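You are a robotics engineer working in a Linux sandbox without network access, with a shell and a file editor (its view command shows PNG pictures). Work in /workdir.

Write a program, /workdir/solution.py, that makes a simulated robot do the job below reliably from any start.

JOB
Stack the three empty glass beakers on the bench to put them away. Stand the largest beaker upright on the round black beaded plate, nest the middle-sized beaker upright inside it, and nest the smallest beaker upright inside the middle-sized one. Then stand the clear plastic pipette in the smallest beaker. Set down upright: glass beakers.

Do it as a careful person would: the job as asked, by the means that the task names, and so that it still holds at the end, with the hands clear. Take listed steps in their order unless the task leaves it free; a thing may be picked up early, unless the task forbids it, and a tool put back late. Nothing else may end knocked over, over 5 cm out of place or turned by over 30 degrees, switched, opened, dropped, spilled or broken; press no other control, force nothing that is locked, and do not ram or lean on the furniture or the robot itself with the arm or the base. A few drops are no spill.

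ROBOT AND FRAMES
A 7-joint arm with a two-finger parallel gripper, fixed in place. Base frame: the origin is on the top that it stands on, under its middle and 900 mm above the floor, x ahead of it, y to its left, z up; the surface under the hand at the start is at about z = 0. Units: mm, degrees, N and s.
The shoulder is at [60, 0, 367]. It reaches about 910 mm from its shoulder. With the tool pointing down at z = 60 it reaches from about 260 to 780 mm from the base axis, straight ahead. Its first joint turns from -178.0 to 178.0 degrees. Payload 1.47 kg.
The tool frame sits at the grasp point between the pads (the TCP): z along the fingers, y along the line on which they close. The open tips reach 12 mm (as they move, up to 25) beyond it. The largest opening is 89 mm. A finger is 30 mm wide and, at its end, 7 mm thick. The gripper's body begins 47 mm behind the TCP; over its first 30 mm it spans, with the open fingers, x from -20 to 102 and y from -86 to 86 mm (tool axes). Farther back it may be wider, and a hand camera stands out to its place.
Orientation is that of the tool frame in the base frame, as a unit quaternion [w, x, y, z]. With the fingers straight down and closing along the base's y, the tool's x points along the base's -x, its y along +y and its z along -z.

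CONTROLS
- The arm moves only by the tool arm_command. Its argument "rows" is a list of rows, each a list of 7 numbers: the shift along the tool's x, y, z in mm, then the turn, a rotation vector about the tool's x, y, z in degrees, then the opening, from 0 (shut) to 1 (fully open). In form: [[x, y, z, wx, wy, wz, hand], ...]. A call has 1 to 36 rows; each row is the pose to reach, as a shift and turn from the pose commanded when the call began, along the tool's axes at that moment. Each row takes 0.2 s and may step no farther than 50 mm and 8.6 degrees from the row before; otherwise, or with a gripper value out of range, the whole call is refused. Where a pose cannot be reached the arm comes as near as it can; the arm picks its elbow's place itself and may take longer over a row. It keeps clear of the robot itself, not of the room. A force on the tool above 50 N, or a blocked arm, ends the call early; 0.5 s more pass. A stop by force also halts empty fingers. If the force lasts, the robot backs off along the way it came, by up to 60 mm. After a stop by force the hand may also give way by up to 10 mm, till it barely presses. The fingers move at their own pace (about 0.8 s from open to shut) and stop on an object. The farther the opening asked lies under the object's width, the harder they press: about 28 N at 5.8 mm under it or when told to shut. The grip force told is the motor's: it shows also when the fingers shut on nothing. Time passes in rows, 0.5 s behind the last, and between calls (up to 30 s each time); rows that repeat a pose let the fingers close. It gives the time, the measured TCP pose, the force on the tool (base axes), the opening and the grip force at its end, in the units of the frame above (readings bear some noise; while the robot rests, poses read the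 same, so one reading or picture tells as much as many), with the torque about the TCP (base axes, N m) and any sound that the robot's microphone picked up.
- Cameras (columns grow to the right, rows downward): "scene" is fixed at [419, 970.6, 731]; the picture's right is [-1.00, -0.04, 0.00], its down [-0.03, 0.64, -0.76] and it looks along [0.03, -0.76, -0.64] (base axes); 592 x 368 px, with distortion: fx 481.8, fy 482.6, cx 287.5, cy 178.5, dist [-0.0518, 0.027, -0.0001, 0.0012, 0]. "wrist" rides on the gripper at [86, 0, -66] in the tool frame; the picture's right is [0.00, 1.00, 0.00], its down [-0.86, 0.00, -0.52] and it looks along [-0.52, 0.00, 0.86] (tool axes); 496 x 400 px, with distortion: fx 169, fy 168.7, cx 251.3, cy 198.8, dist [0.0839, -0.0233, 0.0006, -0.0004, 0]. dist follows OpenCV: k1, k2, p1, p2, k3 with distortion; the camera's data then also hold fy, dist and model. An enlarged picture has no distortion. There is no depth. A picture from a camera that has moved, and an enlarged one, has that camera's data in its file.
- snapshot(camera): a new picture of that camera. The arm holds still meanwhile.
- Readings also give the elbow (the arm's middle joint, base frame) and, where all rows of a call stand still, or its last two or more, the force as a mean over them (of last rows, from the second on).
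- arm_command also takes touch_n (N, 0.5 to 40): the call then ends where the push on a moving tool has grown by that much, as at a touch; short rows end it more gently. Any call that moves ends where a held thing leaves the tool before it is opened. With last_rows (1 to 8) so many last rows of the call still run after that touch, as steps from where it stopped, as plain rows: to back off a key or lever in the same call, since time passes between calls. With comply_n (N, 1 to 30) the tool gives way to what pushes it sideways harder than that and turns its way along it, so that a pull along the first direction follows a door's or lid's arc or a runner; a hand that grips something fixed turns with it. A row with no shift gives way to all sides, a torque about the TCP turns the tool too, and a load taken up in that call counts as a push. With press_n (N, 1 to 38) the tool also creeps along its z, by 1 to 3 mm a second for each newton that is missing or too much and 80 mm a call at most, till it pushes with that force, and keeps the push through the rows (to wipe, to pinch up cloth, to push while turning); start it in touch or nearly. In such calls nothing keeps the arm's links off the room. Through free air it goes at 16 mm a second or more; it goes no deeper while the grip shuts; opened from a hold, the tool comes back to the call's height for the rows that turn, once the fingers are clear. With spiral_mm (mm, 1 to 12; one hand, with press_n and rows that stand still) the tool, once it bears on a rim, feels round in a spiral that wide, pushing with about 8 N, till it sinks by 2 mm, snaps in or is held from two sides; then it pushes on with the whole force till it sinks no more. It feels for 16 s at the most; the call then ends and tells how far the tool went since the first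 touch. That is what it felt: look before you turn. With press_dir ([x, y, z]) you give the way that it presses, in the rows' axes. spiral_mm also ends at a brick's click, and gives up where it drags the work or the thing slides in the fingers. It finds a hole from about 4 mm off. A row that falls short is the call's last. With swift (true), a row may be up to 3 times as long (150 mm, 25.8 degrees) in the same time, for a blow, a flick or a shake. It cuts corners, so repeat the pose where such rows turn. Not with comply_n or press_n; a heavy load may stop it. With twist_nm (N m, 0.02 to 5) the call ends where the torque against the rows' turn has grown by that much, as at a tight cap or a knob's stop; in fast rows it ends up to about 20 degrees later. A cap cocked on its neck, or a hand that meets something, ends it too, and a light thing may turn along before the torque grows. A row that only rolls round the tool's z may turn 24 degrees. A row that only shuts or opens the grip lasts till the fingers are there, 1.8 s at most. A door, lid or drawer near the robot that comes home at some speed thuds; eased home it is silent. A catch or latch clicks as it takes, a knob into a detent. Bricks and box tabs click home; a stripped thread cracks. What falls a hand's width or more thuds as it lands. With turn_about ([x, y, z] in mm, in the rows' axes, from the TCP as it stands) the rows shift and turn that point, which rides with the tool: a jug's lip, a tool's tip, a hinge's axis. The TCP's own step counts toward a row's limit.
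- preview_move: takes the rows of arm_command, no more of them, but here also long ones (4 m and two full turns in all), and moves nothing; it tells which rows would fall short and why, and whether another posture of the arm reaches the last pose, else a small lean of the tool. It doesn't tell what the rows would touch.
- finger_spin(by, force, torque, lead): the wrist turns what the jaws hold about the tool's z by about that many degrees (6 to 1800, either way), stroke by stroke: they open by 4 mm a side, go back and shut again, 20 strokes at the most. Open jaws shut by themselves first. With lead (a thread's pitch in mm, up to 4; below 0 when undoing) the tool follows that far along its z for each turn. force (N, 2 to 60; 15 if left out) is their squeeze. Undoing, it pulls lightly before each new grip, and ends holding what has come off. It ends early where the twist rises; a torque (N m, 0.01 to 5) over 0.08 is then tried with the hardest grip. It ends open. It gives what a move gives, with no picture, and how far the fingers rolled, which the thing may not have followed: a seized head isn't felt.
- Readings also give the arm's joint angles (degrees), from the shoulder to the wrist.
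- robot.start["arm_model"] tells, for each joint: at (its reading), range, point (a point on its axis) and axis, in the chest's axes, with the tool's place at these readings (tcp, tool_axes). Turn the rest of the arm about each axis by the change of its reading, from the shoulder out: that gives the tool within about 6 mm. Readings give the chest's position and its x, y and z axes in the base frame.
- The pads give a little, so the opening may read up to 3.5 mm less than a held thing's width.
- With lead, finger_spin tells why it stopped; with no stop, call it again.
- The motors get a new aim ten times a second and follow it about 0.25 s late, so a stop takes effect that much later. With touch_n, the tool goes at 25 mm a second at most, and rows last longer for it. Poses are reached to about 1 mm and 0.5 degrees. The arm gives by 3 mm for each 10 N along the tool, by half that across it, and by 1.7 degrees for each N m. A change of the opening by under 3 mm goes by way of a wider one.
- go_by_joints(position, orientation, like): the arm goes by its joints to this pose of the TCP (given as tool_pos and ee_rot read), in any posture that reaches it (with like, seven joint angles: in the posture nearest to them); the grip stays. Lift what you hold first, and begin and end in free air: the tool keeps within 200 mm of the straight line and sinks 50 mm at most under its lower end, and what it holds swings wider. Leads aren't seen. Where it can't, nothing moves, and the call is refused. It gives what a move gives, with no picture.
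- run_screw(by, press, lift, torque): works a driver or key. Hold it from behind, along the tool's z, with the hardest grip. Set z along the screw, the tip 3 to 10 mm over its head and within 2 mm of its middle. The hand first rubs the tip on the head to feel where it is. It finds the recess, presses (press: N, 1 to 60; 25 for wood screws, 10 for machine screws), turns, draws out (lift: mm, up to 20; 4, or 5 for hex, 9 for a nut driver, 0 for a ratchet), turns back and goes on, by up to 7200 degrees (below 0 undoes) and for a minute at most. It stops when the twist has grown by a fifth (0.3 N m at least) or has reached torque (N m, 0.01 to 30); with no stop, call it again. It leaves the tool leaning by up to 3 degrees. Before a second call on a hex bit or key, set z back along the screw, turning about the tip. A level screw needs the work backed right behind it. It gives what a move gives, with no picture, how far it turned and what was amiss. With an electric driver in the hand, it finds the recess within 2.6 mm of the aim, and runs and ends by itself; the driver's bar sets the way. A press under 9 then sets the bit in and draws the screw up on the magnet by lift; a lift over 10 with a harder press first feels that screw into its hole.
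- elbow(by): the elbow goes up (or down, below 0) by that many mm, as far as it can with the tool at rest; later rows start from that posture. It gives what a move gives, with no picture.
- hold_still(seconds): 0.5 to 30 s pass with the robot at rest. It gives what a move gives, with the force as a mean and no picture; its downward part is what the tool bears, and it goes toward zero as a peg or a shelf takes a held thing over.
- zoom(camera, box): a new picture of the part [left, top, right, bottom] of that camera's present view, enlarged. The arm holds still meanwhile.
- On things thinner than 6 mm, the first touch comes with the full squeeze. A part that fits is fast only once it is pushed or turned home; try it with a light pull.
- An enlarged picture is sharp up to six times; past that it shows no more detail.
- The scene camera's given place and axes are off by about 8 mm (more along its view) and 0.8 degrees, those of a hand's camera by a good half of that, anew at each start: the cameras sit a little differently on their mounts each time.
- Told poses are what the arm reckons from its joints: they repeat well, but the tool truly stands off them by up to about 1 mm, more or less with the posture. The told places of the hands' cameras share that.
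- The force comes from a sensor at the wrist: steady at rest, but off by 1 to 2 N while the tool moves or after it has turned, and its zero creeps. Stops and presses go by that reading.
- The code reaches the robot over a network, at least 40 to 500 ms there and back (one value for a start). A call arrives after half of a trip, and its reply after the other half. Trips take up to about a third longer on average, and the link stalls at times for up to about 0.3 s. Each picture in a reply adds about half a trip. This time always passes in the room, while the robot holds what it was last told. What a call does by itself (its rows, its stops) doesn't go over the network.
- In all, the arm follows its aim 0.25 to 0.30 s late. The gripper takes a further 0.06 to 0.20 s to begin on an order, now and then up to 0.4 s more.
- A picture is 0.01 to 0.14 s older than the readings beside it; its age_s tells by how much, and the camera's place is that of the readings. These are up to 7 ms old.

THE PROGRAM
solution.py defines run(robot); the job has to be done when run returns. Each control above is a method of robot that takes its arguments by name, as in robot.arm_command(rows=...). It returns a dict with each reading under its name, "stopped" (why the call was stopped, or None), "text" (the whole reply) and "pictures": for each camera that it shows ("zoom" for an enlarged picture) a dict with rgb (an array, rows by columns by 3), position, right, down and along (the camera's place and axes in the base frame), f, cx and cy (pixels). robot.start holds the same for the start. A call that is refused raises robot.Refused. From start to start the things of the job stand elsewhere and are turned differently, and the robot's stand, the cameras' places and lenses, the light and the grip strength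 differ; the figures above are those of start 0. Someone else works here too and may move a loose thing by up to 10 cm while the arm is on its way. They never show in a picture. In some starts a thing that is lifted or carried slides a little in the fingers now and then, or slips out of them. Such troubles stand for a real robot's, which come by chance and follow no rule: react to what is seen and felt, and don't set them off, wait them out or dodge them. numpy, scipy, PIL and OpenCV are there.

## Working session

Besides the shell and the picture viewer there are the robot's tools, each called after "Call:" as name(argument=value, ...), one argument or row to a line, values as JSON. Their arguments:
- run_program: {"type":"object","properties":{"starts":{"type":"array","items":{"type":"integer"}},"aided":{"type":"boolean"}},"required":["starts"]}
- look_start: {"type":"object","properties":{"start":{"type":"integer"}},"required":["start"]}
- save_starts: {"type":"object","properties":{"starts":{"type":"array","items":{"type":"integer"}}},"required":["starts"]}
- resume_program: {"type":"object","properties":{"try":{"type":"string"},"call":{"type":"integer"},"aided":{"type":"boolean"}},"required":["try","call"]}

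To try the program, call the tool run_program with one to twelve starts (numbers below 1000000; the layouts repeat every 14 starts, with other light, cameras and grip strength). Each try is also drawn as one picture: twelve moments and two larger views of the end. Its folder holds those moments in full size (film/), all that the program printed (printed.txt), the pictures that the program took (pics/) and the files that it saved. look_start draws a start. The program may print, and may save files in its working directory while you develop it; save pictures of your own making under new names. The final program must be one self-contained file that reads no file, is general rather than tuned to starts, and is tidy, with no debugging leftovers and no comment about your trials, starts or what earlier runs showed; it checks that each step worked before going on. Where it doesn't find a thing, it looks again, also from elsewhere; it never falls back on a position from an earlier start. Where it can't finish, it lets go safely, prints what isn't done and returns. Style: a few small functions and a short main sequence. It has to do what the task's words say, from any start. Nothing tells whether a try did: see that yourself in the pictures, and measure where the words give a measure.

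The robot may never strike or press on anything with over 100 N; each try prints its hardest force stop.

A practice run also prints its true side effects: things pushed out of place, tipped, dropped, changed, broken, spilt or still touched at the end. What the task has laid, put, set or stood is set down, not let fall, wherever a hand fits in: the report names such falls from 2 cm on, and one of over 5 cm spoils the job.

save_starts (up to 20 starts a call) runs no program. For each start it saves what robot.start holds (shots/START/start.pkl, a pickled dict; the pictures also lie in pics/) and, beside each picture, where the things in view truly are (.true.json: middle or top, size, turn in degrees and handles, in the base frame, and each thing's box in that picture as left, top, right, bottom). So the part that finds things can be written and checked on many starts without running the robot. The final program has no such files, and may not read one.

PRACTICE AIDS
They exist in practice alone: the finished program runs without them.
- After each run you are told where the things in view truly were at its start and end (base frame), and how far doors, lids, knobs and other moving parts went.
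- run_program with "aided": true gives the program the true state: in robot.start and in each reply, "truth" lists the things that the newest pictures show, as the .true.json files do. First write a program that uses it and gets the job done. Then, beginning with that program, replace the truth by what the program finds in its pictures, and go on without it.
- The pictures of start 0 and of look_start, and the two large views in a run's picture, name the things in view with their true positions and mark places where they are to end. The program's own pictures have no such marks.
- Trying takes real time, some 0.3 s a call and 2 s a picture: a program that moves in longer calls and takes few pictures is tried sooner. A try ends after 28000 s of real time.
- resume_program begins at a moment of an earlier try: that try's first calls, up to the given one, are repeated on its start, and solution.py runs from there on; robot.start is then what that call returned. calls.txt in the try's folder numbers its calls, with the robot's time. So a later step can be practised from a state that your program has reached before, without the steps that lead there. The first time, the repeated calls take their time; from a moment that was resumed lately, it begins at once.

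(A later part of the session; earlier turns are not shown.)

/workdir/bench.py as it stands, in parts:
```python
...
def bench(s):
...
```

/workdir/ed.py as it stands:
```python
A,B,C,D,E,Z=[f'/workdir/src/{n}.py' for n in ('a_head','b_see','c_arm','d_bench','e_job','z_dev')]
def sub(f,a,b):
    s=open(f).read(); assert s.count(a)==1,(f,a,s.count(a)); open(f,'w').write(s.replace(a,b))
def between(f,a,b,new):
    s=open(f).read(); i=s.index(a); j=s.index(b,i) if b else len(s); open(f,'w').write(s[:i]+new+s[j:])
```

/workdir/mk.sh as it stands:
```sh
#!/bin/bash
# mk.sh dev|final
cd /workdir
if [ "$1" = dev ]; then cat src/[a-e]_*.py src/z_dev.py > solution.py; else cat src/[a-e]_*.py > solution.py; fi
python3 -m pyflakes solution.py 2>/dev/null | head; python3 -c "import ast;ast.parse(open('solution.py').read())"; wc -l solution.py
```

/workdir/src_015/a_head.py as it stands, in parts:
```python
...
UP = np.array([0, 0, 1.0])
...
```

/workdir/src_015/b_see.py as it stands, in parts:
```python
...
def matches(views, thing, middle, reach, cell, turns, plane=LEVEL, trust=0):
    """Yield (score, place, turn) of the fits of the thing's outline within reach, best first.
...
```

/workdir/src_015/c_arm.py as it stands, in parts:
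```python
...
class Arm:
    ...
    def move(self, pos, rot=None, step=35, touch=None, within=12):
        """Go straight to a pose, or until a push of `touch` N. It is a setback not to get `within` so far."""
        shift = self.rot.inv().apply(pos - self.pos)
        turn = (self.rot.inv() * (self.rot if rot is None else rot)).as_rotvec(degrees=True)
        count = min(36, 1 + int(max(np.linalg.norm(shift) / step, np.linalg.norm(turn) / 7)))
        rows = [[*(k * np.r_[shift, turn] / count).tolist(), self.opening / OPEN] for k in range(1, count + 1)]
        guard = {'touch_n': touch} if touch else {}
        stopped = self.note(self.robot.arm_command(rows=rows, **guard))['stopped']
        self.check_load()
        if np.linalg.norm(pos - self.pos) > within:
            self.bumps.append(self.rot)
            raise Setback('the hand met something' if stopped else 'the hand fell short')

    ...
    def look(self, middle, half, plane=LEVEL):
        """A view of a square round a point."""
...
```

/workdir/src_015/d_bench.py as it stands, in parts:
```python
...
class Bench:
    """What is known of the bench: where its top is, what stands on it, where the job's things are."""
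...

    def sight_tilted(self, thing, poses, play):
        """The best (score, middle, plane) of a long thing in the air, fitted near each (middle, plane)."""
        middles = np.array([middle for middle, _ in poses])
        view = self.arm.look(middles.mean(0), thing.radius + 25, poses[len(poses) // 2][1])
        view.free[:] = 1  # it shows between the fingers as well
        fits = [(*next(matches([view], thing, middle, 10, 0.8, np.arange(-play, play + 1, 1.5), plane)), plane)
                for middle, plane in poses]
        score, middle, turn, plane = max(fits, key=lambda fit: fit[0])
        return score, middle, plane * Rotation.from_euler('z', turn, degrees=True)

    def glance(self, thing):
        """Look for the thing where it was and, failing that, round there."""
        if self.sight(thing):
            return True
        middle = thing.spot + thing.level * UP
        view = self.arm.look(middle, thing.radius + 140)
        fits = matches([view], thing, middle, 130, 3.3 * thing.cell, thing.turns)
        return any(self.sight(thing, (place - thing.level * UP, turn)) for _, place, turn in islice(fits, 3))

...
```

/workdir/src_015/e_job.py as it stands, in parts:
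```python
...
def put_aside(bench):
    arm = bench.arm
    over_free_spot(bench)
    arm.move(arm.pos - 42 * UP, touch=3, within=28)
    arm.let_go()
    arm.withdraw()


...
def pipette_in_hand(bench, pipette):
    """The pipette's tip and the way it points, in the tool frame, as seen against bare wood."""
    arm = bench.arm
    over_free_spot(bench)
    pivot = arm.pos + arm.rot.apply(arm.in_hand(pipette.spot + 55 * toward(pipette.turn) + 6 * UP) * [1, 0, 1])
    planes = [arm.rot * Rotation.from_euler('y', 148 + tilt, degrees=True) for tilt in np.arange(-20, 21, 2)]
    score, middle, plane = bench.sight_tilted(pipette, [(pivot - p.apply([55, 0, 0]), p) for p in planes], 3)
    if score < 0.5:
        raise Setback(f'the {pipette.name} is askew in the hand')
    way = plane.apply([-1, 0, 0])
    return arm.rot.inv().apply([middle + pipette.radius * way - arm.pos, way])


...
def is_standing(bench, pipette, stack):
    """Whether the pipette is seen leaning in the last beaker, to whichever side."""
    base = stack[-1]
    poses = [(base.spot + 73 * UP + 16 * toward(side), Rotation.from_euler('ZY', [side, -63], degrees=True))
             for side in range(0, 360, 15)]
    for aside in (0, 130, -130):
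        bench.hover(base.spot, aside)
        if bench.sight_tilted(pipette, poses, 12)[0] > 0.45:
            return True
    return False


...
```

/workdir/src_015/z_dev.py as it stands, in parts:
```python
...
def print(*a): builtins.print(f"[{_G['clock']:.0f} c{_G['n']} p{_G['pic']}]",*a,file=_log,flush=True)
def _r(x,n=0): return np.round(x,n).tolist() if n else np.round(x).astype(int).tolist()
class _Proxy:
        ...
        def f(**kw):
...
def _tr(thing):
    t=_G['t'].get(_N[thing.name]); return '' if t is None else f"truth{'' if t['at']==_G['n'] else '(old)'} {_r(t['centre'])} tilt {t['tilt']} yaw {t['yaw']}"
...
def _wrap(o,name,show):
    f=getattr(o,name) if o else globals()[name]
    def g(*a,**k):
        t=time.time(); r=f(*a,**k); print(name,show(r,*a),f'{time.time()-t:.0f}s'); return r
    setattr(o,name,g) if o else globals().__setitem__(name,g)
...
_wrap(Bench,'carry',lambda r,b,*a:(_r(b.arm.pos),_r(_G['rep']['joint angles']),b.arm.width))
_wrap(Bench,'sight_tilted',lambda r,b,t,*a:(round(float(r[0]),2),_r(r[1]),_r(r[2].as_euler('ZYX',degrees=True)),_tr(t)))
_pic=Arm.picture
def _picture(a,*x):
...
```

```bash
cd /workdir && cat > e2.py <<'EOF'
from ed import *
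between(D,'    def sight_tilted','    def glance','''    def sight_tilted(self, thing, poses, play):
        """Yield the (score, middle, plane) of a long thing in the air, fitted near each (middle, plane)."""
        middles = np.array([middle for middle, _ in poses])
        view = self.arm.look(middles.mean(0), thing.radius + 25, poses[len(poses) // 2][1])
        view.free[:] = 1  # it shows between the fingers as well
        for middle, plane in poses:
            score, middle, turn = next(matches([view], thing, middle, 10, 0.8, np.arange(-play, play + 1, 1.5), plane))
            yield score, middle, plane * Rotation.from_euler('z', turn, degrees=True)

''')
between(E,'''    planes = [arm.rot * Rotation.from_euler('y', 148''','''    if score < 0.5:''','''    tilts = np.arange(-20, 21, 2)
    planes = [arm.rot * Rotation.from_euler('y', 148 + tilt, degrees=True) for tilt in tilts]
    fits = list(bench.sight_tilted(pipette, [(pivot - p.apply([55, 0, 0]), p) for p in planes], 3))
    score, middle, plane = fits[np.argmax([fit[0] for fit in fits] - 0.005 * np.abs(tilts))]
''')
sub(E,"if bench.sight_tilted(pipette, poses, 12)[0] > 0.45:","if any(score > 0.45 for score, _, _ in bench.sight_tilted(pipette, poses, 12)):")
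sub(E,"arm.move(arm.pos - 42 * UP, touch=3, within=28)","arm.move(arm.pos - 42 * UP, touch=3, within=np.inf)")
between(Z,"_wrap(Bench,'sight_tilted'","_pic=Arm.picture",'''_st=Bench.sight_tilted
def _st2(b,t,*a):
    F=list(_st(b,t,*a)); r=max(F,key=lambda f:f[0]); print('sight_tilted',round(float(r[0]),2),_r(r[1]),_r(r[2].as_euler('ZYX',degrees=True)),_tr(t)); return F
Bench.sight_tilted=_st2
''')
EOF
python3 e2.py && ./mk.sh dev && cat > sm.sh <<'EOF'
#!/bin/bash
# sm.sh run-prefix : summary
for d in runs/$1*; do echo "== $d $(tail -2 $d/log.txt | cut -c1-70 | tr '\n' ' ')"; grep -E "Setback|SLID|Error|Traceback|thud|sound" $d/log.txt | cut -c1-110 | head -${N:-12}; grep -E " plan " $d/log.txt | awk '$10+0>8{printf "(%s/%s r%s %s) ", $6,$8,$12,$10}'; grep -B2 is_nested $d/log.txt | grep -E " fine " | awk '{printf "%s ", $7}'; grep -h in_hand $d/log.txt | cut -d' ' -f5-7 | tr '\n' ' ';  grep -h sight_tilted $d/log.txt | cut -d' ' -f5 | tr '\n' ' '; echo; done
EOF
chmod +x sm.sh; ./sm.sh 015_start45
```

```text
933 solution.py
== runs/015_start45 [477 c316 p94] The beakers are nested on the plate and the pipette sta [477 c316 p94] END real 682 
[136 c105 p51] Setback: the large beaker is not in the hand.
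(95/15 r218 12.2) (70/0 r218 23.4) (70/0 r218 28.4) (-95/-37 r220 13.0) [193.8, [194.1, [194.7, ([102, 0, 96], (0.83, (0.7, 
```

Call:
run_program(
  starts=[56,57,58,59,60,61,62,63,64,65,66,67],
  aided=true,
)

```text
start 56: the program ran to its end; ended at 406 s after 254 calls; force stops 0; side effects: none; picture: runs/016_start56/film.png
truly, at the start (base frame, mm): large glass beaker middle [646.0, 519.0, 48.0], turned -124.0 degrees; beaded black coaster middle [321.0, 300.0, 11.0], turned -152.0 degrees; glass beaker middle [664.0, 330.0, 37.0], turned 116.0 degrees; small glass beaker middle [407.0, 405.0, 30.0], turned 113.0 degrees; short plastic pipette middle [278.0, 52.0, 5.0], turned 132.0 degrees
truly, at the end (base frame, mm): large glass beaker middle [321.0, 300.0, 55.0], turned -72.0 degrees; beaded black coaster middle [321.0, 300.0, 11.0], turned -152.0 degrees; glass beaker middle [321.0, 299.0, 48.0], turned 90.0 degrees; small glass beaker middle [321.0, 299.0, 45.0], turned 67.0 degrees; short plastic pipette middle [306.0, 314.0, 88.0], turned -155.0 degrees; magnetic stir bar middle [417.0, 147.0, 4.0], turned -25.0 degrees; stirrer speed dial middle [365.0, -23.0, 57.0], turned to 0.0 degrees (shut 0.0, open 270.0); scale tare button middle [558.0, 128.0, 19.0], slid to -0.0 (shut 0.0, open 2.0); magnetic stirrer middle [438.0, -42.0, 25.0], turned -135.0 degrees; perfume bottle cap middle [170.0, -141.0, 73.0], turned -130.0 degrees
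truly, parts that move: alcohol pump slides from 0 (shut) to 13 (open) mm: -0 at the start, -0 to -0 on the way, -0 at the end; scale tare button slides from 0 (shut) to 2 (open) mm: -0 at the start, -0 to -0 on the way, -0 at the end; stirrer speed dial turns from 0 (shut) to 270 (open) degrees: 0 at the start, 0 to 0 on the way, 0 at the end

start 57: the program ran to its end; ended at 473 s after 285 calls; force stops 0; side effects: none; picture: runs/016_start57/film.png
truly, at the start (base frame, mm): large glass beaker middle [600.0, 528.0, 48.0], turned -66.0 degrees; beaded black coaster middle [400.0, 361.0, 11.0], turned 87.0 degrees; glass beaker middle [774.0, 352.0, 37.0], turned 90.0 degrees; small glass beaker middle [498.0, 450.0, 30.0], turned 145.0 degrees; short plastic pipette middle [348.0, 123.0, 5.0], turned 132.0 degrees; stirrer speed dial middle [436.0, 48.0, 57.0], turned to 0.0 degrees (shut 0.0, open 270.0); dropper cap middle [445.0, -148.0, 85.0], turned -135.0 degrees; magnetic stirrer middle [509.0, 28.0, 25.0], turned -135.0 degrees; perfume bottle cap middle [240.0, -71.0, 73.0], turned -130.0 degrees; unlabelled perfume bottle middle [361.0, -78.0, 36.0], turned -140.0 degrees; dropper cap middle [385.0, -209.0, 85.0], turned -128.0 degrees; dropper bottle middle [445.0, -148.0, 64.0], turned -135.0 degrees; magnetic stir bar middle [487.0, 218.0, 4.0], turned -25.0 degrees; unlabelled perfume bottle middle [240.0, -71.0, 36.0], turned -130.0 degrees; dropper bottle middle [385.0, -209.0, 64.0], turned -128.0 degrees; scale tare button middle [629.0, 199.0, 19.0], slid to -0.0 (shut 0.0, open 2.0)
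truly, at the end (base frame, mm): large glass beaker middle [402.0, 360.0, 55.0], turned -108.0 degrees; beaded black coaster middle [400.0, 361.0, 11.0], turned 87.0 degrees; glass beaker middle [400.0, 358.0, 48.0], turned -158.0 degrees; small glass beaker middle [400.0, 358.0, 45.0], turned 100.0 degrees; short plastic pipette middle [393.0, 378.0, 88.0], turned -119.0 degrees; magnetic stir bar middle [487.0, 218.0, 4.0], turned -25.0 degrees; stirrer speed dial middle [436.0, 48.0, 57.0], turned to 0.0 degrees (shut 0.0, open 270.0); scale tare button middle [629.0, 199.0, 19.0], slid to -0.0 (shut 0.0, open 2.0); magnetic stirrer middle [509.0, 28.0, 25.0], turned -135.0 degrees; perfume bottle cap middle [240.0, -71.0, 73.0], turned -130.0 degrees
truly, parts that move: stirrer speed dial turns from 0 (shut) to 270 (open) degrees: 0 at the start, 0 to 0 on the way, 0 at the end; scale tare button slides from 0 (shut) to 2 (open) mm: -0 at the start, -0 to -0 on the way, -0 at the end; alcohol pump slides from 0 (shut) to 13 (open) mm: -0 at the start, -0 to -0 on the way, -0 at the end

start 58: the program ran to its end; ended at 586 s after 337 calls; force stops 0; side effects: none; picture: runs/016_start58/film.png
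truly, at the start (base frame, mm): large glass beaker middle [879.0, 72.0, 48.0], turned 33.0 degrees; beaded black coaster middle [410.0, 55.0, 11.0], turned 26.0 degrees; glass beaker middle [826.0, -194.0, 37.0], turned 80.0 degrees; small glass beaker middle [754.0, -70.0, 30.0], turned -19.0 degrees; short plastic pipette middle [233.0, -110.0, 5.0], turned 87.0 degrees; magnetic stir bar middle [398.0, -141.0, 4.0], turned -70.0 degrees
truly, at the end (base frame, mm): large glass beaker middle [411.0, 54.0, 55.0], turned -85.0 degrees; beaded black coaster middle [410.0, 55.0, 11.0], turned 26.0 degrees; glass beaker middle [408.0, 53.0, 48.0], turned 133.0 degrees; small glass beaker middle [408.0, 53.0, 45.0], turned 43.0 degrees; short plastic pipette middle [408.0, 74.0, 88.0], turned 160.0 degrees; magnetic stir bar middle [398.0, -141.0, 4.0], turned -70.0 degrees; scale tare button middle [485.0, -254.0, 19.0], slid to -0.0 (shut 0.0, open 2.0); stirrer speed dial middle [242.0, -224.0, 57.0], turned to 0.0 degrees (shut 0.0, open 270.0); magnetic stirrer middle [280.0, -290.0, 25.0], turned 180.0 degrees; scale middle [540.0, -340.0, 9.0], turned -180.0 degrees
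truly, parts that move: alcohol pump slides from 0 (shut) to 13 (open) mm: -0 at the start, -0 to -0 on the way, -0 at the end; scale tare button slides from 0 (shut) to 2 (open) mm: -0 at the start, -0 to -0 on the way, -0 at the end; stirrer speed dial turns from 0 (shut) to 270 (open) degrees: 0 at the start, 0 to 0 on the way, 0 at the end

start 59: the program ran to its end; ended at 568 s after 366 calls; force stops 0; side effects: none; picture: runs/016_start59/film.png
truly, at the start (base frame, mm): large glass beaker middle [743.0, 359.0, 48.0], turned 127.0 degrees; beaded black coaster middle [194.0, 171.0, 11.0], turned -40.0 degrees; glass beaker middle [643.0, 574.0, 37.0], turned 22.0 degrees; small glass beaker middle [497.0, 408.0, 30.0], turned 110.0 degrees; short plastic pipette middle [313.0, 87.0, 5.0], turned 132.0 degrees; stirrer speed dial middle [400.0, 13.0, 57.0], turned to 0.0 degrees (shut 0.0, open 270.0); dropper cap middle [410.0, -184.0, 85.0], turned -135.0 degrees; perfume bottle cap middle [205.0, -106.0, 73.0], turned -130.0 degrees; magnetic stirrer middle [474.0, -7.0, 25.0], turned -135.0 degrees; unlabelled perfume bottle middle [325.0, -113.0, 36.0], turned -140.0 degrees; dropper cap middle [350.0, -244.0, 85.0], turned -128.0 degrees; magnetic stir bar middle [452.0, 182.0, 4.0], turned -25.0 degrees; dropper bottle middle [410.0, -184.0, 64.0], turned -135.0 degrees; unlabelled perfume bottle middle [205.0, -106.0, 36.0], turned -130.0 degrees
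truly, at the end (base frame, mm): large glass beaker middle [194.0, 171.0, 55.0], turned -7.0 degrees; beaded black coaster middle [194.0, 171.0, 11.0], turned -40.0 degrees; glass beaker middle [194.0, 169.0, 48.0], turned 9.0 degrees; small glass beaker middle [194.0, 169.0, 45.0], turned 47.0 degrees; short plastic pipette middle [179.0, 185.0, 88.0], turned -142.0 degrees; stirrer speed dial middle [400.0, 13.0, 57.0], turned to 0.0 degrees (shut 0.0, open 270.0); perfume bottle cap middle [205.0, -106.0, 73.0], turned -130.0 degrees; magnetic stir bar middle [452.0, 182.0, 4.0], turned -25.0 degrees; unlabelled perfume bottle middle [205.0, -106.0, 36.0], turned -130.0 degrees; magnetic stirrer middle [474.0, -7.0, 25.0], turned -135.0 degrees; unlabelled perfume bottle middle [325.0, -113.0, 36.0], turned -140.0 degrees; atomiser button middle [134.0, -177.0, 108.0], slid to -0.0 (shut 0.0, open 5.0); dropper cap middle [410.0, -184.0, 85.0], turned -135.0 degrees; dropper bottle middle [410.0, -184.0, 64.0], turned -135.0 degrees; dropper cap middle [350.0, -244.0, 85.0], turned -128.0 degrees; perfume atomiser middle [134.0, -177.0, 49.0], turned -135.0 degrees
truly, parts that move: stirrer speed dial turns from 0 (shut) to 270 (open) degrees: 0 at the start, 0 to 0 on the way, 0 at the end; alcohol pump slides from 0 (shut) to 13 (open) mm: -0 at the start, -0 to -0 on the way, -0 at the end; scale tare button slides from 0 (shut) to 2 (open) mm: -0 at the start, -0 to -0 on the way, -0 at the end; atomiser button slides from 0 (shut) to 5 (open) mm: -0 at the start, -0 to -0 on the way, -0 at the end

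start 60: the program ran to its end; ended at 453 s after 254 calls; force stops 0; side effects: none; picture: runs/016_start60/film.png
truly, at the start (base frame, mm): large glass beaker middle [510.0, 346.0, 48.0], turned -38.0 degrees; beaded black coaster middle [330.0, 245.0, 11.0], turned 39.0 degrees; glass beaker middle [584.0, 272.0, 37.0], turned -63.0 degrees; small glass beaker middle [496.0, 176.0, 30.0], turned -174.0 degrees; short plastic pipette middle [277.0, 52.0, 5.0], turned 132.0 degrees; stirrer speed dial middle [365.0, -22.0, 57.0], turned to 0.0 degrees (shut 0.0, open 270.0); magnetic stirrer middle [438.0, -42.0, 25.0], turned -135.0 degrees; dropper cap middle [375.0, -219.0, 85.0], turned -135.0 degrees; magnetic stir bar middle [416.0, 147.0, 4.0], turned -25.0 degrees; scale tare button middle [558.0, 128.0, 19.0], slid to -0.0 (shut 0.0, open 2.0); dropper bottle middle [375.0, -219.0, 64.0], turned -135.0 degrees; unlabelled perfume bottle middle [290.0, -148.0, 36.0], turned -140.0 degrees; dropper cap middle [315.0, -279.0, 85.0], turned -128.0 degrees; perfume bottle cap middle [170.0, -141.0, 73.0], turned -130.0 degrees; scale middle [658.0, 106.0, 9.0], turned -135.0 degrees; magnetic stirrer plug middle [734.0, -168.0, 110.0], turned -135.0 degrees
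truly, at the end (base frame, mm): large glass beaker middle [333.0, 245.0, 55.0], turned -78.0 degrees; beaded black coaster middle [331.0, 245.0, 11.0], turned 39.0 degrees; glass beaker middle [333.0, 243.0, 48.0], turned -25.0 degrees; small glass beaker middle [333.0, 243.0, 45.0], turned -108.0 degrees; short plastic pipette middle [319.0, 259.0, 88.0], turned -175.0 degrees; magnetic stir bar middle [416.0, 147.0, 4.0], turned -25.0 degrees; stirrer speed dial middle [365.0, -22.0, 57.0], turned to 0.0 degrees (shut 0.0, open 270.0); scale tare button middle [558.0, 128.0, 19.0], slid to -0.0 (shut 0.0, open 2.0); magnetic stirrer middle [438.0, -42.0, 25.0], turned -135.0 degrees; scale middle [658.0, 106.0, 9.0], turned -135.0 degrees; alcohol pump middle [826.0, 278.0, 199.0], slid to -0.0 (shut 0.0, open 13.0); dropper cap middle [375.0, -219.0, 85.0], turned -135.0 degrees; unlabelled perfume bottle middle [290.0, -148.0, 36.0], turned -140.0 degrees
truly, parts that move: stirrer speed dial turns from 0 (shut) to 270 (open) degrees: 0 at the start, 0 to 0 on the way, 0 at the end; scale tare button slides from 0 (shut) to 2 (open) mm: -0 at the start, -0 to -0 on the way, -0 at the end; alcohol pump slides from 0 (shut) to 13 (open) mm: -0 at the start, -0 to -0 on the way, -0 at the end

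start 61: the program ran to its end; ended at 424 s after 285 calls; force stops 0; side effects: none; picture: runs/016_start61/film.png
truly, at the start (base frame, mm): large glass beaker middle [588.0, 563.0, 48.0], turned 103.0 degrees; beaded black coaster middle [406.0, 383.0, 11.0], turned -54.0 degrees; glass beaker middle [687.0, 372.0, 37.0], turned -33.0 degrees; small glass beaker middle [476.0, 542.0, 30.0], turned -165.0 degrees; short plastic pipette middle [313.0, 87.0, 5.0], turned 132.0 degrees; magnetic stir bar middle [452.0, 183.0, 4.0], turned -25.0 degrees; scale tare button middle [593.0, 164.0, 19.0], slid to -0.0 (shut 0.0, open 2.0); stirrer speed dial middle [400.0, 13.0, 57.0], turned to 0.0 degrees (shut 0.0, open 270.0)
truly, at the end (base frame, mm): large glass beaker middle [406.0, 384.0, 55.0], turned 149.0 degrees; beaded black coaster middle [406.0, 383.0, 11.0], turned -54.0 degrees; glass beaker middle [406.0, 384.0, 48.0], turned 71.0 degrees; small glass beaker middle [406.0, 384.0, 47.0], turned -124.0 degrees; short plastic pipette middle [391.0, 400.0, 90.0], turned -153.0 degrees; magnetic stir bar middle [452.0, 183.0, 4.0], turned -25.0 degrees; stirrer speed dial middle [400.0, 13.0, 57.0], turned to 0.0 degrees (shut 0.0, open 270.0); scale tare button middle [593.0, 164.0, 19.0], slid to -0.0 (shut 0.0, open 2.0); magnetic stirrer middle [474.0, -7.0, 25.0], turned -135.0 degrees
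truly, parts that move: scale tare button slides from 0 (shut) to 2 (open) mm: -0 at the start, -0 to -0 on the way, -0 at the end; stirrer speed dial turns from 0 (shut) to 270 (open) degrees: 0 at the start, 0 to 0 on the way, 0 at the end; alcohol pump slides from 0 (shut) to 13 (open) mm: -0 at the start, -0 to -0 on the way, -0 at the end; atomiser button slides from 0 (shut) to 5 (open) mm: -0 at the start, -0 to -0 on the way, -0 at the end

start 62: the program ran to its end; ended at 439 s after 304 calls; force stops 0; side effects: none; picture: runs/016_start62/film.png
truly, at the start (base frame, mm): large glass beaker middle [558.0, 651.0, 48.0], turned 31.0 degrees; beaded black coaster middle [294.0, 341.0, 11.0], turned -86.0 degrees; glass beaker middle [426.0, 159.0, 37.0], turned 111.0 degrees; small glass beaker middle [390.0, 477.0, 30.0], turned -80.0 degrees; short plastic pipette middle [242.0, 17.0, 5.0], turned 132.0 degrees
truly, at the end (base frame, mm): large glass beaker middle [298.0, 340.0, 55.0], turned 40.0 degrees; beaded black coaster middle [296.0, 339.0, 11.0], turned -87.0 degrees; glass beaker middle [297.0, 340.0, 48.0], turned 96.0 degrees; small glass beaker middle [297.0, 340.0, 45.0], turned -125.0 degrees; short plastic pipette middle [283.0, 356.0, 88.0], turned -102.0 degrees; magnetic stir bar middle [381.0, 112.0, 4.0], turned -25.0 degrees; stirrer speed dial middle [330.0, -58.0, 57.0], turned to 0.0 degrees (shut 0.0, open 270.0); scale tare button middle [523.0, 93.0, 19.0], slid to -0.0 (shut 0.0, open 2.0)
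truly, parts that move: alcohol pump slides from 0 (shut) to 13 (open) mm: -0 at the start, -0 to -0 on the way, -0 at the end; scale tare button slides from 0 (shut) to 2 (open) mm: -0 at the start, -0 to -0 on the way, -0 at the end; stirrer speed dial turns from 0 (shut) to 270 (open) degrees: 0 at the start, 0 to 0 on the way, 0 at the end

start 63: the program ran to its end; ended at 679 s after 437 calls; force stops 0; side effects: none; picture: runs/016_start63/film.png
truly, at the start (base frame, mm): large glass beaker middle [808.0, -257.0, 48.0], turned -34.0 degrees; beaded black coaster middle [426.0, -9.0, 11.0], turned -56.0 degrees; glass beaker middle [529.0, -188.0, 37.0], turned 17.0 degrees; small glass beaker middle [883.0, -68.0, 30.0], turned -159.0 degrees; short plastic pipette middle [283.0, -160.0, 5.0], turned 87.0 degrees; stirrer speed dial middle [292.0, -274.0, 57.0], turned to 0.0 degrees (shut 0.0, open 270.0); dropper cap middle [160.0, -420.0, 85.0], turned 180.0 degrees; dropper cap middle [75.0, -420.0, 85.0], turned -173.0 degrees; perfume bottle cap middle [70.0, -220.0, 73.0], turned -175.0 degrees; magnetic stirrer middle [330.0, -340.0, 25.0], turned 180.0 degrees; unlabelled perfume bottle middle [150.0, -310.0, 36.0], turned 175.0 degrees; dropper bottle middle [160.0, -420.0, 64.0], turned 180.0 degrees; atomiser button middle [-30.0, -220.0, 108.0], slid to -0.0 (shut 0.0, open 5.0); unlabelled perfume bottle middle [70.0, -220.0, 36.0], turned -175.0 degrees; dropper bottle middle [75.0, -420.0, 64.0], turned -173.0 degrees; magnetic stir bar middle [448.0, -191.0, 4.0], turned -70.0 degrees
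truly, at the end (base frame, mm): large glass beaker middle [428.0, -12.0, 55.0], turned -129.0 degrees; beaded black coaster middle [427.0, -11.0, 11.0], turned -56.0 degrees; glass beaker middle [428.0, -13.0, 48.0], turned -7.0 degrees; small glass beaker middle [428.0, -13.0, 45.0], turned -156.0 degrees; short plastic pipette middle [433.0, 8.0, 88.0], turned 160.0 degrees; magnetic stir bar middle [448.0, -191.0, 4.0], turned -70.0 degrees; stirrer speed dial middle [292.0, -274.0, 57.0], turned to 0.0 degrees (shut 0.0, open 270.0); scale tare button middle [535.0, -304.0, 19.0], slid to -0.0 (shut 0.0, open 2.0); magnetic stirrer middle [330.0, -340.0, 25.0], turned 180.0 degrees; scale middle [590.0, -390.0, 9.0], turned 180.0 degrees
truly, parts that move: stirrer speed dial turns from 0 (shut) to 270 (open) degrees: 0 at the start, 0 to 0 on the way, 0 at the end; atomiser button slides from 0 (shut) to 5 (open) mm: -0 at the start, -0 to -0 on the way, -0 at the end; alcohol pump slides from 0 (shut) to 13 (open) mm: -0 at the start, -0 to -0 on the way, -0 at the end; scale tare button slides from 0 (shut) to 2 (open) mm: -0 at the start, -0 to -0 on the way, -0 at the end

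start 64: the program ran to its end; ended at 716 s after 414 calls; force stops 0; side effects: none; picture: runs/016_start64/film.png
truly, at the start (base frame, mm): large glass beaker middle [690.0, 38.0, 48.0], turned -144.0 degrees; beaded black coaster middle [272.0, -49.0, 11.0], turned -89.0 degrees; glass beaker middle [827.0, -220.0, 37.0], turned -146.0 degrees; small glass beaker middle [536.0, 50.0, 30.0], turned 93.0 degrees; short plastic pipette middle [183.0, -160.0, 5.0], turned 87.0 degrees; magnetic stir bar middle [348.0, -191.0, 4.0], turned -70.0 degrees; scale tare button middle [435.0, -304.0, 19.0], slid to -0.0 (shut 0.0, open 2.0); stirrer speed dial middle [192.0, -274.0, 57.0], turned to 0.0 degrees (shut 0.0, open 270.0); alcohol pump middle [730.0, -388.0, 199.0], slid to -0.0 (shut 0.0, open 13.0); scale middle [490.0, -390.0, 9.0], turned 180.0 degrees; stirring rod middle [750.0, -165.0, 3.0], turned 0.0 degrees; magnetic stirrer middle [230.0, -340.0, 25.0], turned 180.0 degrees
truly, at the end (base frame, mm): large glass beaker middle [272.0, -51.0, 55.0], turned 125.0 degrees; beaded black coaster middle [272.0, -50.0, 11.0], turned -89.0 degrees; glass beaker middle [272.0, -51.0, 48.0], turned -171.0 degrees; small glass beaker middle [272.0, -51.0, 45.0], turned 28.0 degrees; short plastic pipette middle [281.0, -32.0, 88.0], turned 157.0 degrees; stirrer speed dial middle [192.0, -274.0, 57.0], turned to 0.0 degrees (shut 0.0, open 270.0); magnetic stir bar middle [348.0, -191.0, 4.0], turned -70.0 degrees; magnetic stirrer middle [230.0, -340.0, 25.0], turned 180.0 degrees; scale tare button middle [435.0, -304.0, 19.0], slid to -0.0 (shut 0.0, open 2.0); perfume bottle cap middle [-30.0, -220.0, 73.0], turned -175.0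 degrees; unlabelled perfume bottle middle [50.0, -310.0, 36.0], turned 175.0 degrees; dropper cap middle [60.0, -420.0, 85.0], turned 180.0 degrees; unlabelled perfume bottle middle [-30.0, -220.0, 36.0], turned -175.0 degrees; dropper bottle middle [60.0, -420.0, 64.0], turned 180.0 degrees; dropper cap middle [-25.0, -420.0, 85.0], turned -173.0 degrees; scale middle [490.0, -390.0, 9.0], turned 180.0 degrees
truly, parts that move: scale tare button slides from 0 (shut) to 2 (open) mm: -0 at the start, -0 to -0 on the way, -0 at the end; stirrer speed dial turns from 0 (shut) to 270 (open) degrees: 0 at the start, 0 to 0 on the way, 0 at the end; alcohol pump slides from 0 (shut) to 13 (open) mm: -0 at the start, -0 to -0 on the way, -0 at the end

start 65: the program ran to its end; ended at 489 s after 307 calls; force stops 0; side effects: none; picture: runs/016_start65/film.png
truly, at the start (base frame, mm): large glass beaker middle [513.0, -631.0, 48.0], turned 178.0 degrees; beaded black coaster middle [231.0, -243.0, 11.0], turned -96.0 degrees; glass beaker middle [156.0, -728.0, 37.0], turned -153.0 degrees; small glass beaker middle [298.0, -504.0, 30.0], turned 179.0 degrees; short plastic pipette middle [17.0, -242.0, 5.0], turned 42.0 degrees; stirrer speed dial middle [-58.0, -330.0, 57.0], turned to 0.0 degrees (shut 0.0, open 270.0); magnetic stirrer middle [-78.0, -403.0, 25.0], turned 135.0 degrees; dropper cap middle [-255.0, -339.0, 85.0], turned 135.0 degrees; scale tare button middle [93.0, -523.0, 19.0], slid to -0.0 (shut 0.0, open 2.0); dropper bottle middle [-255.0, -339.0, 64.0], turned 135.0 degrees; magnetic stir bar middle [112.0, -381.0, 4.0], turned -115.0 degrees; magnetic stirrer plug middle [-204.0, -699.0, 110.0], turned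 135.0 degrees; dropper cap middle [-315.0, -279.0, 85.0], turned 142.0 degrees; magnetic stirrer cord middle [-165.0, -608.0, 15.0]; unlabelled perfume bottle middle [-184.0, -255.0, 36.0], turned 130.0 degrees; scale middle [71.0, -622.0, 9.0], turned 135.0 degrees
truly, at the end (base frame, mm): large glass beaker middle [232.0, -244.0, 55.0], turned 127.0 degrees; beaded black coaster middle [231.0, -243.0, 11.0], turned -96.0 degrees; glass beaker middle [232.0, -243.0, 48.0], turned -123.0 degrees; small glass beaker middle [232.0, -243.0, 45.0], turned -125.0 degrees; short plastic pipette middle [248.0, -230.0, 88.0], turned 70.0 degrees; magnetic stir bar middle [112.0, -381.0, 4.0], turned -115.0 degrees; stirrer speed dial middle [-58.0, -330.0, 57.0], turned to 0.0 degrees (shut 0.0, open 270.0); scale tare button middle [93.0, -523.0, 19.0], slid to -0.0 (shut 0.0, open 2.0); magnetic stirrer middle [-78.0, -403.0, 25.0], turned 135.0 degrees; scale middle [71.0, -622.0, 9.0], turned 135.0 degrees; perfume bottle cap middle [-177.0, -134.0, 73.0], turned 140.0 degrees
truly, parts that move: stirrer speed dial turns from 0 (shut) to 270 (open) degrees: 0 at the start, 0 to 0 on the way, 0 at the end; scale tare button slides from 0 (shut) to 2 (open) mm: -0 at the start, -0 to -0 on the way, -0 at the end; alcohol pump slides from 0 (shut) to 13 (open) mm: -0 at the start, -0 to -0 on the way, -0 at the end; atomiser button slides from 0 (shut) to 5 (open) mm: -0 at the start, -0 to -0 on the way, -0 at the end

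start 66: the program ran to its end; ended at 394 s after 256 calls; force stops 0; side effects: none; picture: runs/016_start66/film.png
truly, at the start (base frame, mm): large glass beaker middle [798.0, -263.0, 48.0], turned 16.0 degrees; beaded black coaster middle [357.0, 50.0, 11.0], turned 177.0 degrees; glass beaker middle [504.0, -213.0, 37.0], turned 173.0 degrees; small glass beaker middle [499.0, 92.0, 30.0], turned 88.0 degrees; short plastic pipette middle [183.0, -160.0, 5.0], turned 87.0 degrees; magnetic stir bar middle [348.0, -191.0, 4.0], turned -70.0 degrees
truly, at the end (base frame, mm): large glass beaker middle [354.0, 50.0, 55.0], turned 39.0 degrees; beaded black coaster middle [356.0, 50.0, 11.0], turned 178.0 degrees; glass beaker middle [351.0, 50.0, 48.0], turned -107.0 degrees; small glass beaker middle [351.0, 51.0, 45.0], turned 134.0 degrees; short plastic pipette middle [353.0, 71.0, 89.0], turned -162.0 degrees; magnetic stir bar middle [348.0, -191.0, 4.0], turned -70.0 degrees; stirrer speed dial middle [192.0, -274.0, 57.0], turned to 0.0 degrees (shut 0.0, open 270.0); scale tare button middle [435.0, -304.0, 19.0], slid to -0.0 (shut 0.0, open 2.0); magnetic stirrer middle [230.0, -340.0, 25.0], turned 180.0 degrees
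truly, parts that move: alcohol pump slides from 0 (shut) to 13 (open) mm: -0 at the start, -0 to -0 on the way, -0 at the end; scale tare button slides from 0 (shut) to 2 (open) mm: -0 at the start, -0 to -0 on the way, -0 at the end; stirrer speed dial turns from 0 (shut) to 270 (open) degrees: 0 at the start, 0 to 0 on the way, 0 at the end; atomiser button slides from 0 (shut) to 5 (open) mm: -0 at the start, -0 to -0 on the way, -0 at the end

start 67: the program ran to its end; ended at 461 s after 309 calls; force stops 0; side effects: none; picture: runs/016_start67/film.png
truly, at the start (base frame, mm): large glass beaker middle [773.0, -14.0, 48.0], turned 160.0 degrees; beaded black coaster middle [432.0, -75.0, 11.0], turned 83.0 degrees; glass beaker middle [818.0, -273.0, 37.0], turned -43.0 degrees; small glass beaker middle [574.0, 60.0, 30.0], turned -16.0 degrees; short plastic pipette middle [183.0, -160.0, 5.0], turned 87.0 degrees; scale tare button middle [435.0, -304.0, 19.0], slid to -0.0 (shut 0.0, open 2.0); stirrer speed dial middle [192.0, -274.0, 57.0], turned to 0.0 degrees (shut 0.0, open 270.0); magnetic stir bar middle [348.0, -191.0, 4.0], turned -70.0 degrees; magnetic stirrer middle [230.0, -340.0, 25.0], turned 180.0 degrees; alcohol pump middle [730.0, -388.0, 199.0], slid to -0.0 (shut 0.0, open 13.0); scale middle [490.0, -390.0, 9.0], turned 180.0 degrees
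truly, at the end (base frame, mm): large glass beaker middle [432.0, -75.0, 55.0], turned -166.0 degrees; beaded black coaster middle [432.0, -75.0, 11.0], turned 83.0 degrees; glass beaker middle [431.0, -77.0, 48.0], turned -131.0 degrees; small glass beaker middle [431.0, -77.0, 45.0], turned -79.0 degrees; short plastic pipette middle [436.0, -56.0, 88.0], turned 136.0 degrees; magnetic stir bar middle [348.0, -191.0, 4.0], turned -70.0 degrees; scale tare button middle [435.0, -304.0, 19.0], slid to -0.0 (shut 0.0, open 2.0); stirrer speed dial middle [192.0, -274.0, 57.0], turned to 0.0 degrees (shut 0.0, open 270.0); scale middle [490.0, -390.0, 9.0], turned 180.0 degrees; magnetic stirrer middle [230.0, -340.0, 25.0], turned 180.0 degrees; alcohol pump middle [730.0, -388.0, 199.0], slid to -0.0 (shut 0.0, open 13.0); stirring rod middle [750.0, -165.0, 3.0], turned 0.0 degrees
truly, parts that move: scale tare button slides from 0 (shut) to 2 (open) mm: -0 at the start, -0 to -0 on the way, -0 at the end; stirrer speed dial turns from 0 (shut) to 270 (open) degrees: 0 at the start, 0 to 0 on the way, 0 at the end; alcohol pump slides from 0 (shut) to 13 (open) mm: -0 at the start, -0 to -0 on the way, -0 at the end; atomiser button slides from 0 (shut) to 5 (open) mm: -0 at the start, -0 to -0 on the way, -0 at the end
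```

```bash
cd /workdir; sed -i 's/awk .{printf "%s ", \$7}./awk '"'"'{printf "%s ", $6}'"'"'/; s/echo "== $d $(tail -2 $d\/log.txt | cut -c1-70 | tr .\\n. . .)"/echo "== $d $(tail -2 $d\/log.txt | head -1 | cut -c1-40)"/' sm.sh; ./sm.sh 016
```

```text
== runs/016_start56 [406 c254 p82] The beakers are nested on
0.57 0.55 0.50 ([104, 0, 92], 0.83 0.65 
== runs/016_start57 [472 c285 p87] The beakers are nested on
(45/-0 r497 19.4) (-45/-0 r495 23.2) (-159/30 r316 12.6) 0.57 0.54 0.51 ([105, 1, 93], 0.79 0.63 
== runs/016_start58 [586 c337 p99] The beakers are nested on
[192 c123 p58] Setback: the plate is not where it was.
(45/-0 r355 12.0) (45/-0 r353 15.2) 0.53 0.52 0.51 ([105, 0, 93], 0.84 0.7 
== runs/016_start59 [568 c366 p106] The beakers are nested o
[156 c115 p54]     SLID large [-2, -1, 5] tilt 3 w 68.8
[157 c117 p55]     SLID large [-2, -1, 5] tilt 3 w 68.8
[158 c119 p56]     SLID large [-2, -1, 5] tilt 3 w 68.8
[160 c121 p57]     SLID large [-2, -1, 5] tilt 3 w 68.8
[161 c123 p58]     SLID large [-2, -1, 5] tilt 3 w 68.8
[161 c123 p58] Setback: the plate is not where it was.
[218 c156 p63] Setback: the hand met something.
[220 c158 p63] Setback: the large beaker is not in the hand.
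(95/-0 r217 19.7) (95/0 r217 19.1) (-95/0 r217 19.6) (-95/-0 r216 22.5) 0.58 0.53 0.48 ([105, 0, 92], 0.84 0.7 
== runs/016_start60 [452 c254 p82] The beakers are nested on
[178 c109 p52]     SLID large [4, 1, -1] tilt 0 w 68.8
[182 c112 p53]     SLID large [4, 1, 0] tilt 0 w 68.8
(45/-0 r367 8.1) (45/-0 r366 9.6) 0.57 0.56 0.49 ([105, 1, 93], 0.82 0.66 
== runs/016_start61 [424 c285 p87] The beakers are nested on
0.55 0.52 0.50 ([105, 0, 93], 0.81 0.66 
== runs/016_start62 [439 c304 p89] The beakers are nested on
[141 c109 p52]     SLID large [-16, -1, 23] tilt 4 w 69.2
[144 c112 p53]     SLID large [-16, -1, 24] tilt 4 w 69.2
[153 c122 p53] Setback: the large beaker catches on the plate.
[406 c285 p86]     SLID pipet [1, -1, 4] tilt 85 w 12.0
[416 c290 p87]     SLID pipet [0, 0, 4] tilt 18 w 12.0
(-45/-0 r414 14.8) (-45/-0 r414 18.2) (-95/30 r460 26.0) 0.49 0.52 0.52 ([102, 0, 96], 0.84 0.53 
== runs/016_start63 [678 c437 p114] The beakers are nested o
[153 c109 p52]     SLID large [-6, 0, 24] tilt 7 w 69.2
[156 c112 p53]     SLID large [-6, 0, 24] tilt 7 w 69.2
[166 c122 p53] Setback: the large beaker catches on the plate.
[205 c146 p57] Setback: the large beaker has been moved.
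[257 c178 p64] Setback: the large beaker is not in the hand.
[306 c211 p72]     SLID large [1, -1, 25] tilt 0 w 69.2
[309 c214 p73]     SLID large [1, 0, 26] tilt 0 w 69.2
[318 c224 p73] Setback: the large beaker catches on the plate.
[642 c418 p111]     SLID pipet [-1, 1, 4] tilt 86 w 12.0
[653 c423 p112]     SLID pipet [0, 0, 4] tilt 19 w 12.0
[657 c426 p113]     SLID pipet [-1, 1, 4] tilt 19 w 12.0
0.56 0.56 0.52 ([101, 0, 96], 0.85 0.71 
== runs/016_start64 [715 c414 p106] The beakers are nested o
[162 c106 p51] Setback: the large beaker is not in the hand.
[217 c136 p57]     SLID large [2, 1, 25] tilt 0 w 69.2
[221 c139 p58]     SLID large [1, 1, 26] tilt 0 w 69.2
[232 c149 p58] Setback: the large beaker catches on the plate.
[298 c186 p64]     SLID large [0, 0, 15] tilt 0 w 70.9
[302 c189 p65]     SLID large [1, 0, 15] tilt 0 w 70.9
[315 c199 p65] Setback: the large beaker catches on the plate.
(-129/30 r203 12.8) 0.55 0.53 0.52 ([104, 0, 92], 0.84 0.72 
== runs/016_start65 [489 c307 p93] The beakers are nested on
[129 c96 p50] Setback: the large beaker has been moved.
(-10/15 r735 13.6) 0.57 0.54 0.52 ([105, -1, 93], 0.81 0.71 
== runs/016_start66 [393 c256 p82] The beakers are nested on
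[153 c109 p52]     SLID large [-5, 1, 0] tilt 3 w 68.7
[156 c112 p53]     SLID large [-5, 0, 0] tilt 4 w 68.7
0.55 0.56 0.51 ([103, 0, 91], 0.82 0.48 
== runs/016_start67 [461 c309 p93] The beakers are nested on
[187 c138 p59] Setback: the middle-sized beaker has been moved.
[440 c298 p92]     SLID pipet [4, 0, 0] tilt 20 w 12.4
0.58 0.54 0.56 ([105, 0, 93], 0.82 0.63 
```

```bash
cd /workdir && f(){ awk -F'[ c]+' -v a=$2 -v b=$3 '{n=$2+0} n>=a && n<=b' runs/$1/log.txt | sed 's/stopped in row/row/; s/; the commanded pose now lies on the//; s/arm_command //; s/  */ /g' | cut -c1-150; }; echo 58; f 016_start58 100 124; echo 59; f 016_start59 105 170
```

```text
58
[164 c102 p51] take_hold ([878.6, 72.2, 77.6], 71.3, [5, 85, 0, 57, 0, -27, -1]) 2s
[168 c104 p51] plan yaw -45 lean 65 risk 0.1 r 354 off [0, 1, 77] 0s
[176 c107 p51] carry ([409, 55, 163], [51, 42, 4, 151, 84, -68, 14], 70.7) 11s
[177 c109 p52] held large [0, 0, 0] tilt 1 w 70.7
[177 c109 p52] fine+ plate 0.47 [410.1, 55.4, 11.0] 0 truth [410, 55, 11] tilt 0 yaw 26.0 cam 278
[180 c112 p53] held large [0, 0, 0] tilt 1 w 70.7
[180 c112 p53] fine+ plate 0.41 [410.1, 55.4, 11.0] 0 truth [410, 55, 11] tilt 0 yaw 26.0 cam 234
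[185 c115 p54] held large [0, 0, 0] tilt 1 w 70.7
[185 c115 p54] fine+ plate 0.32 [414.1, 46.4, 11.0] 0 truth [410, 55, 11] tilt 0 yaw 26.0 cam 415
[186 c117 p55] held large [0, 0, 0] tilt 1 w 70.7
[186 c117 p55] coarse plate 0.54 [420.0, 48.8, 11.0] 0 truth [410, 55, 11] tilt 0 yaw 26.0 cam 415
[188 c119 p56] held large [0, 0, 0] tilt 1 w 70.7
[188 c119 p56] fine plate 0.32 [414.0, 46.8, 11.0] 0 truth [410, 55, 11] tilt 0 yaw 26.0 cam 415
[188 c119 p56] coarse plate 0.32 [396.9, 12.5, 11.0] 0 cam 415
[190 c121 p57] held large [0, 0, 0] tilt 1 w 70.7
[190 c121 p57] fine plate 0.22 [396.9, 6.5, 11.0] 0 truth [410, 55, 11] tilt 0 yaw 26.0 cam 415
[192 c123 p58] held large [0, 0, 0] tilt 1 w 70.7
[192 c123 p58] fine plate 0.21 [455.7, 89.4, 11.0] 0 truth [410, 55, 11] tilt 0 yaw 26.0 cam 415
[192 c123 p58] Setback: the plate is not where it was.
[194 c124 p58] free_spot [538, -42, 0] 0s
[194 c124 p58] plan yaw -70 lean 65 risk 0.5 r 480 off [1, 0, 77] 0s
59
[148 c107 p51] carry ([194, 171, 164], [-88, 88, 81, 159, -52, 76, -83], 68.8) 14s
[150 c109 p52] held large [1, -1, 3] tilt 2 w 68.8
[150 c109 p52] fine+ plate 0.66 [194.1, 171.1, 11.0] 0 truth [194, 171, 11] tilt 0 yaw -40.0 cam 274
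[152 c112 p53] held large [0, -1, 3] tilt 2 w 68.8
[152 c112 p53] fine+ plate 0.20 [197.1, 171.1, 11.0] 0 truth [194, 171, 11] tilt 0 yaw -40.0 cam 229
[156 c115 p54] SLID large [-2, -1, 5] tilt 3 w 68.8
[156 c115 p54] fine+ plate 0.40 [201.1, 168.1, 11.0] 0 truth [194, 171, 11] tilt 0 yaw -40.0 cam 410
[157 c117 p55] SLID large [-2, -1, 5] tilt 3 w 68.8
[157 c117 p55] coarse plate 0.73 [197.4, 171.1, 11.0] 0 truth [194, 171, 11] tilt 0 yaw -40.0 cam 410
[158 c119 p56] SLID large [-2, -1, 5] tilt 3 w 68.8
[158 c119 p56] fine plate 0.40 [201.4, 168.1, 11.0] 0 truth [194, 171, 11] tilt 0 yaw -40.0 cam 410
[158 c119 p56] coarse plate 0.24 [157.8, 223.9, 11.0] 0 cam 410
[160 c121 p57] SLID large [-2, -1, 5] tilt 3 w 68.8
[160 c121 p57] fine plate 0.19 [160.8, 209.9, 11.0] 0 truth [194, 171, 11] tilt 0 yaw -40.0 cam 410
[161 c123 p58] SLID large [-2, -1, 5] tilt 3 w 68.8
[161 c123 p58] fine plate 0.14 [270.7, 199.8, 11.0] 0 truth [194, 171, 11] tilt 0 yaw -40.0 cam 410
[161 c123 p58] Setback: the plate is not where it was.
[162 c124 p58] free_spot [305, 291, 0] 0s
[162 c124 p58] plan yaw 95 lean 45 risk 0.0 r 380 off [-1, -1, 78] 0s
[168 c127 p58] carry ([304, 291, 108], [-50, 87, 74, 131, -52, 61, -81], 69.1) 8s
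[170 c128 p58] stop row 2: touch [] [303.0, 290.4, 86.6] [0.2, -0.1, -0.1] w 69.1
[171 c129 p58] let_go ([303.0, 290.5, 86.6], 88.3) 1s
[181 c136 p59] fine+ large 0.72 [300.4, 293.3, 94.0] -113 truth [300, 293, 48] tilt 0 yaw -110.0 cam 371
[184 c139 p60] fine+ large 1.02 [300.4, 293.3, 94.0] -113 truth [300, 293, 48] tilt 0 yaw -110.0 cam 371
[184 c139 p60] plan yaw 0 lean -0 risk 0.0 r 379 off [0, 0, 77] 2s
[196 c144 p61] fine+ large 0.91 [299.8, 292.7, 94.0] -113 truth [300, 293, 48] tilt 0 yaw -110.0 cam 292
[202 c147 p62] fine+ large 0.83 [299.8, 292.7, 94.0] -113 truth [300, 293, 48] tilt 0 yaw -110.0 cam 218
[207 c150 p63] fine+ large 0.56 [299.2, 292.4, 94.0] -113 truth [300, 293, 48] tilt 0 yaw -110.0 cam 172
[213 c153 p63] take_hold ([298.7, 292.6, 77.7], 70.0, [50, 17, 0, 148, 0, 16, 0]) 3s
[215 c155 p63] plan yaw 95 lean -0 risk 19.7 r 217 off [0, -1, 78] 0s
[218 c156 p63] stop row 7: the held thing left the tool; the commande [] [300.8, 294.8, 240.7] [0.1, 0.3, 1.3] w 64.8
[218 c156 p63] Setback: the hand met something.
[220 c158 p63] let_go ([299.3, 293.2, 267.9], 88.8) 1s
[220 c158 p63] Setback: the large beaker is not in the hand.
[225 c162 p64] fine+ large 0.15 [314.3, 288.2, 94.0] 7 truth [323, 283, 48] tilt 0 yaw -114.0 cam 370
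[228 c164 p65] coarse large 0.55 [322.0, 284.4, 94.0] -90 truth [323, 283, 48] tilt 0 yaw -114.0 cam 370
[229 c166 p66] fine large 0.63 [322.9, 283.8, 94.0] -120 truth [323, 283, 48] tilt 0 yaw -114.0 cam 370
[232 c169 p67] fine+ large 0.99 [322.9, 284.1, 94.0] -120 truth [323, 283, 48] tilt 0 yaw -114.0 cam 371
[232 c169 p67] plan yaw -10 lean -0 risk 0.0 r 387 off [0, 0, 77] 3s
```

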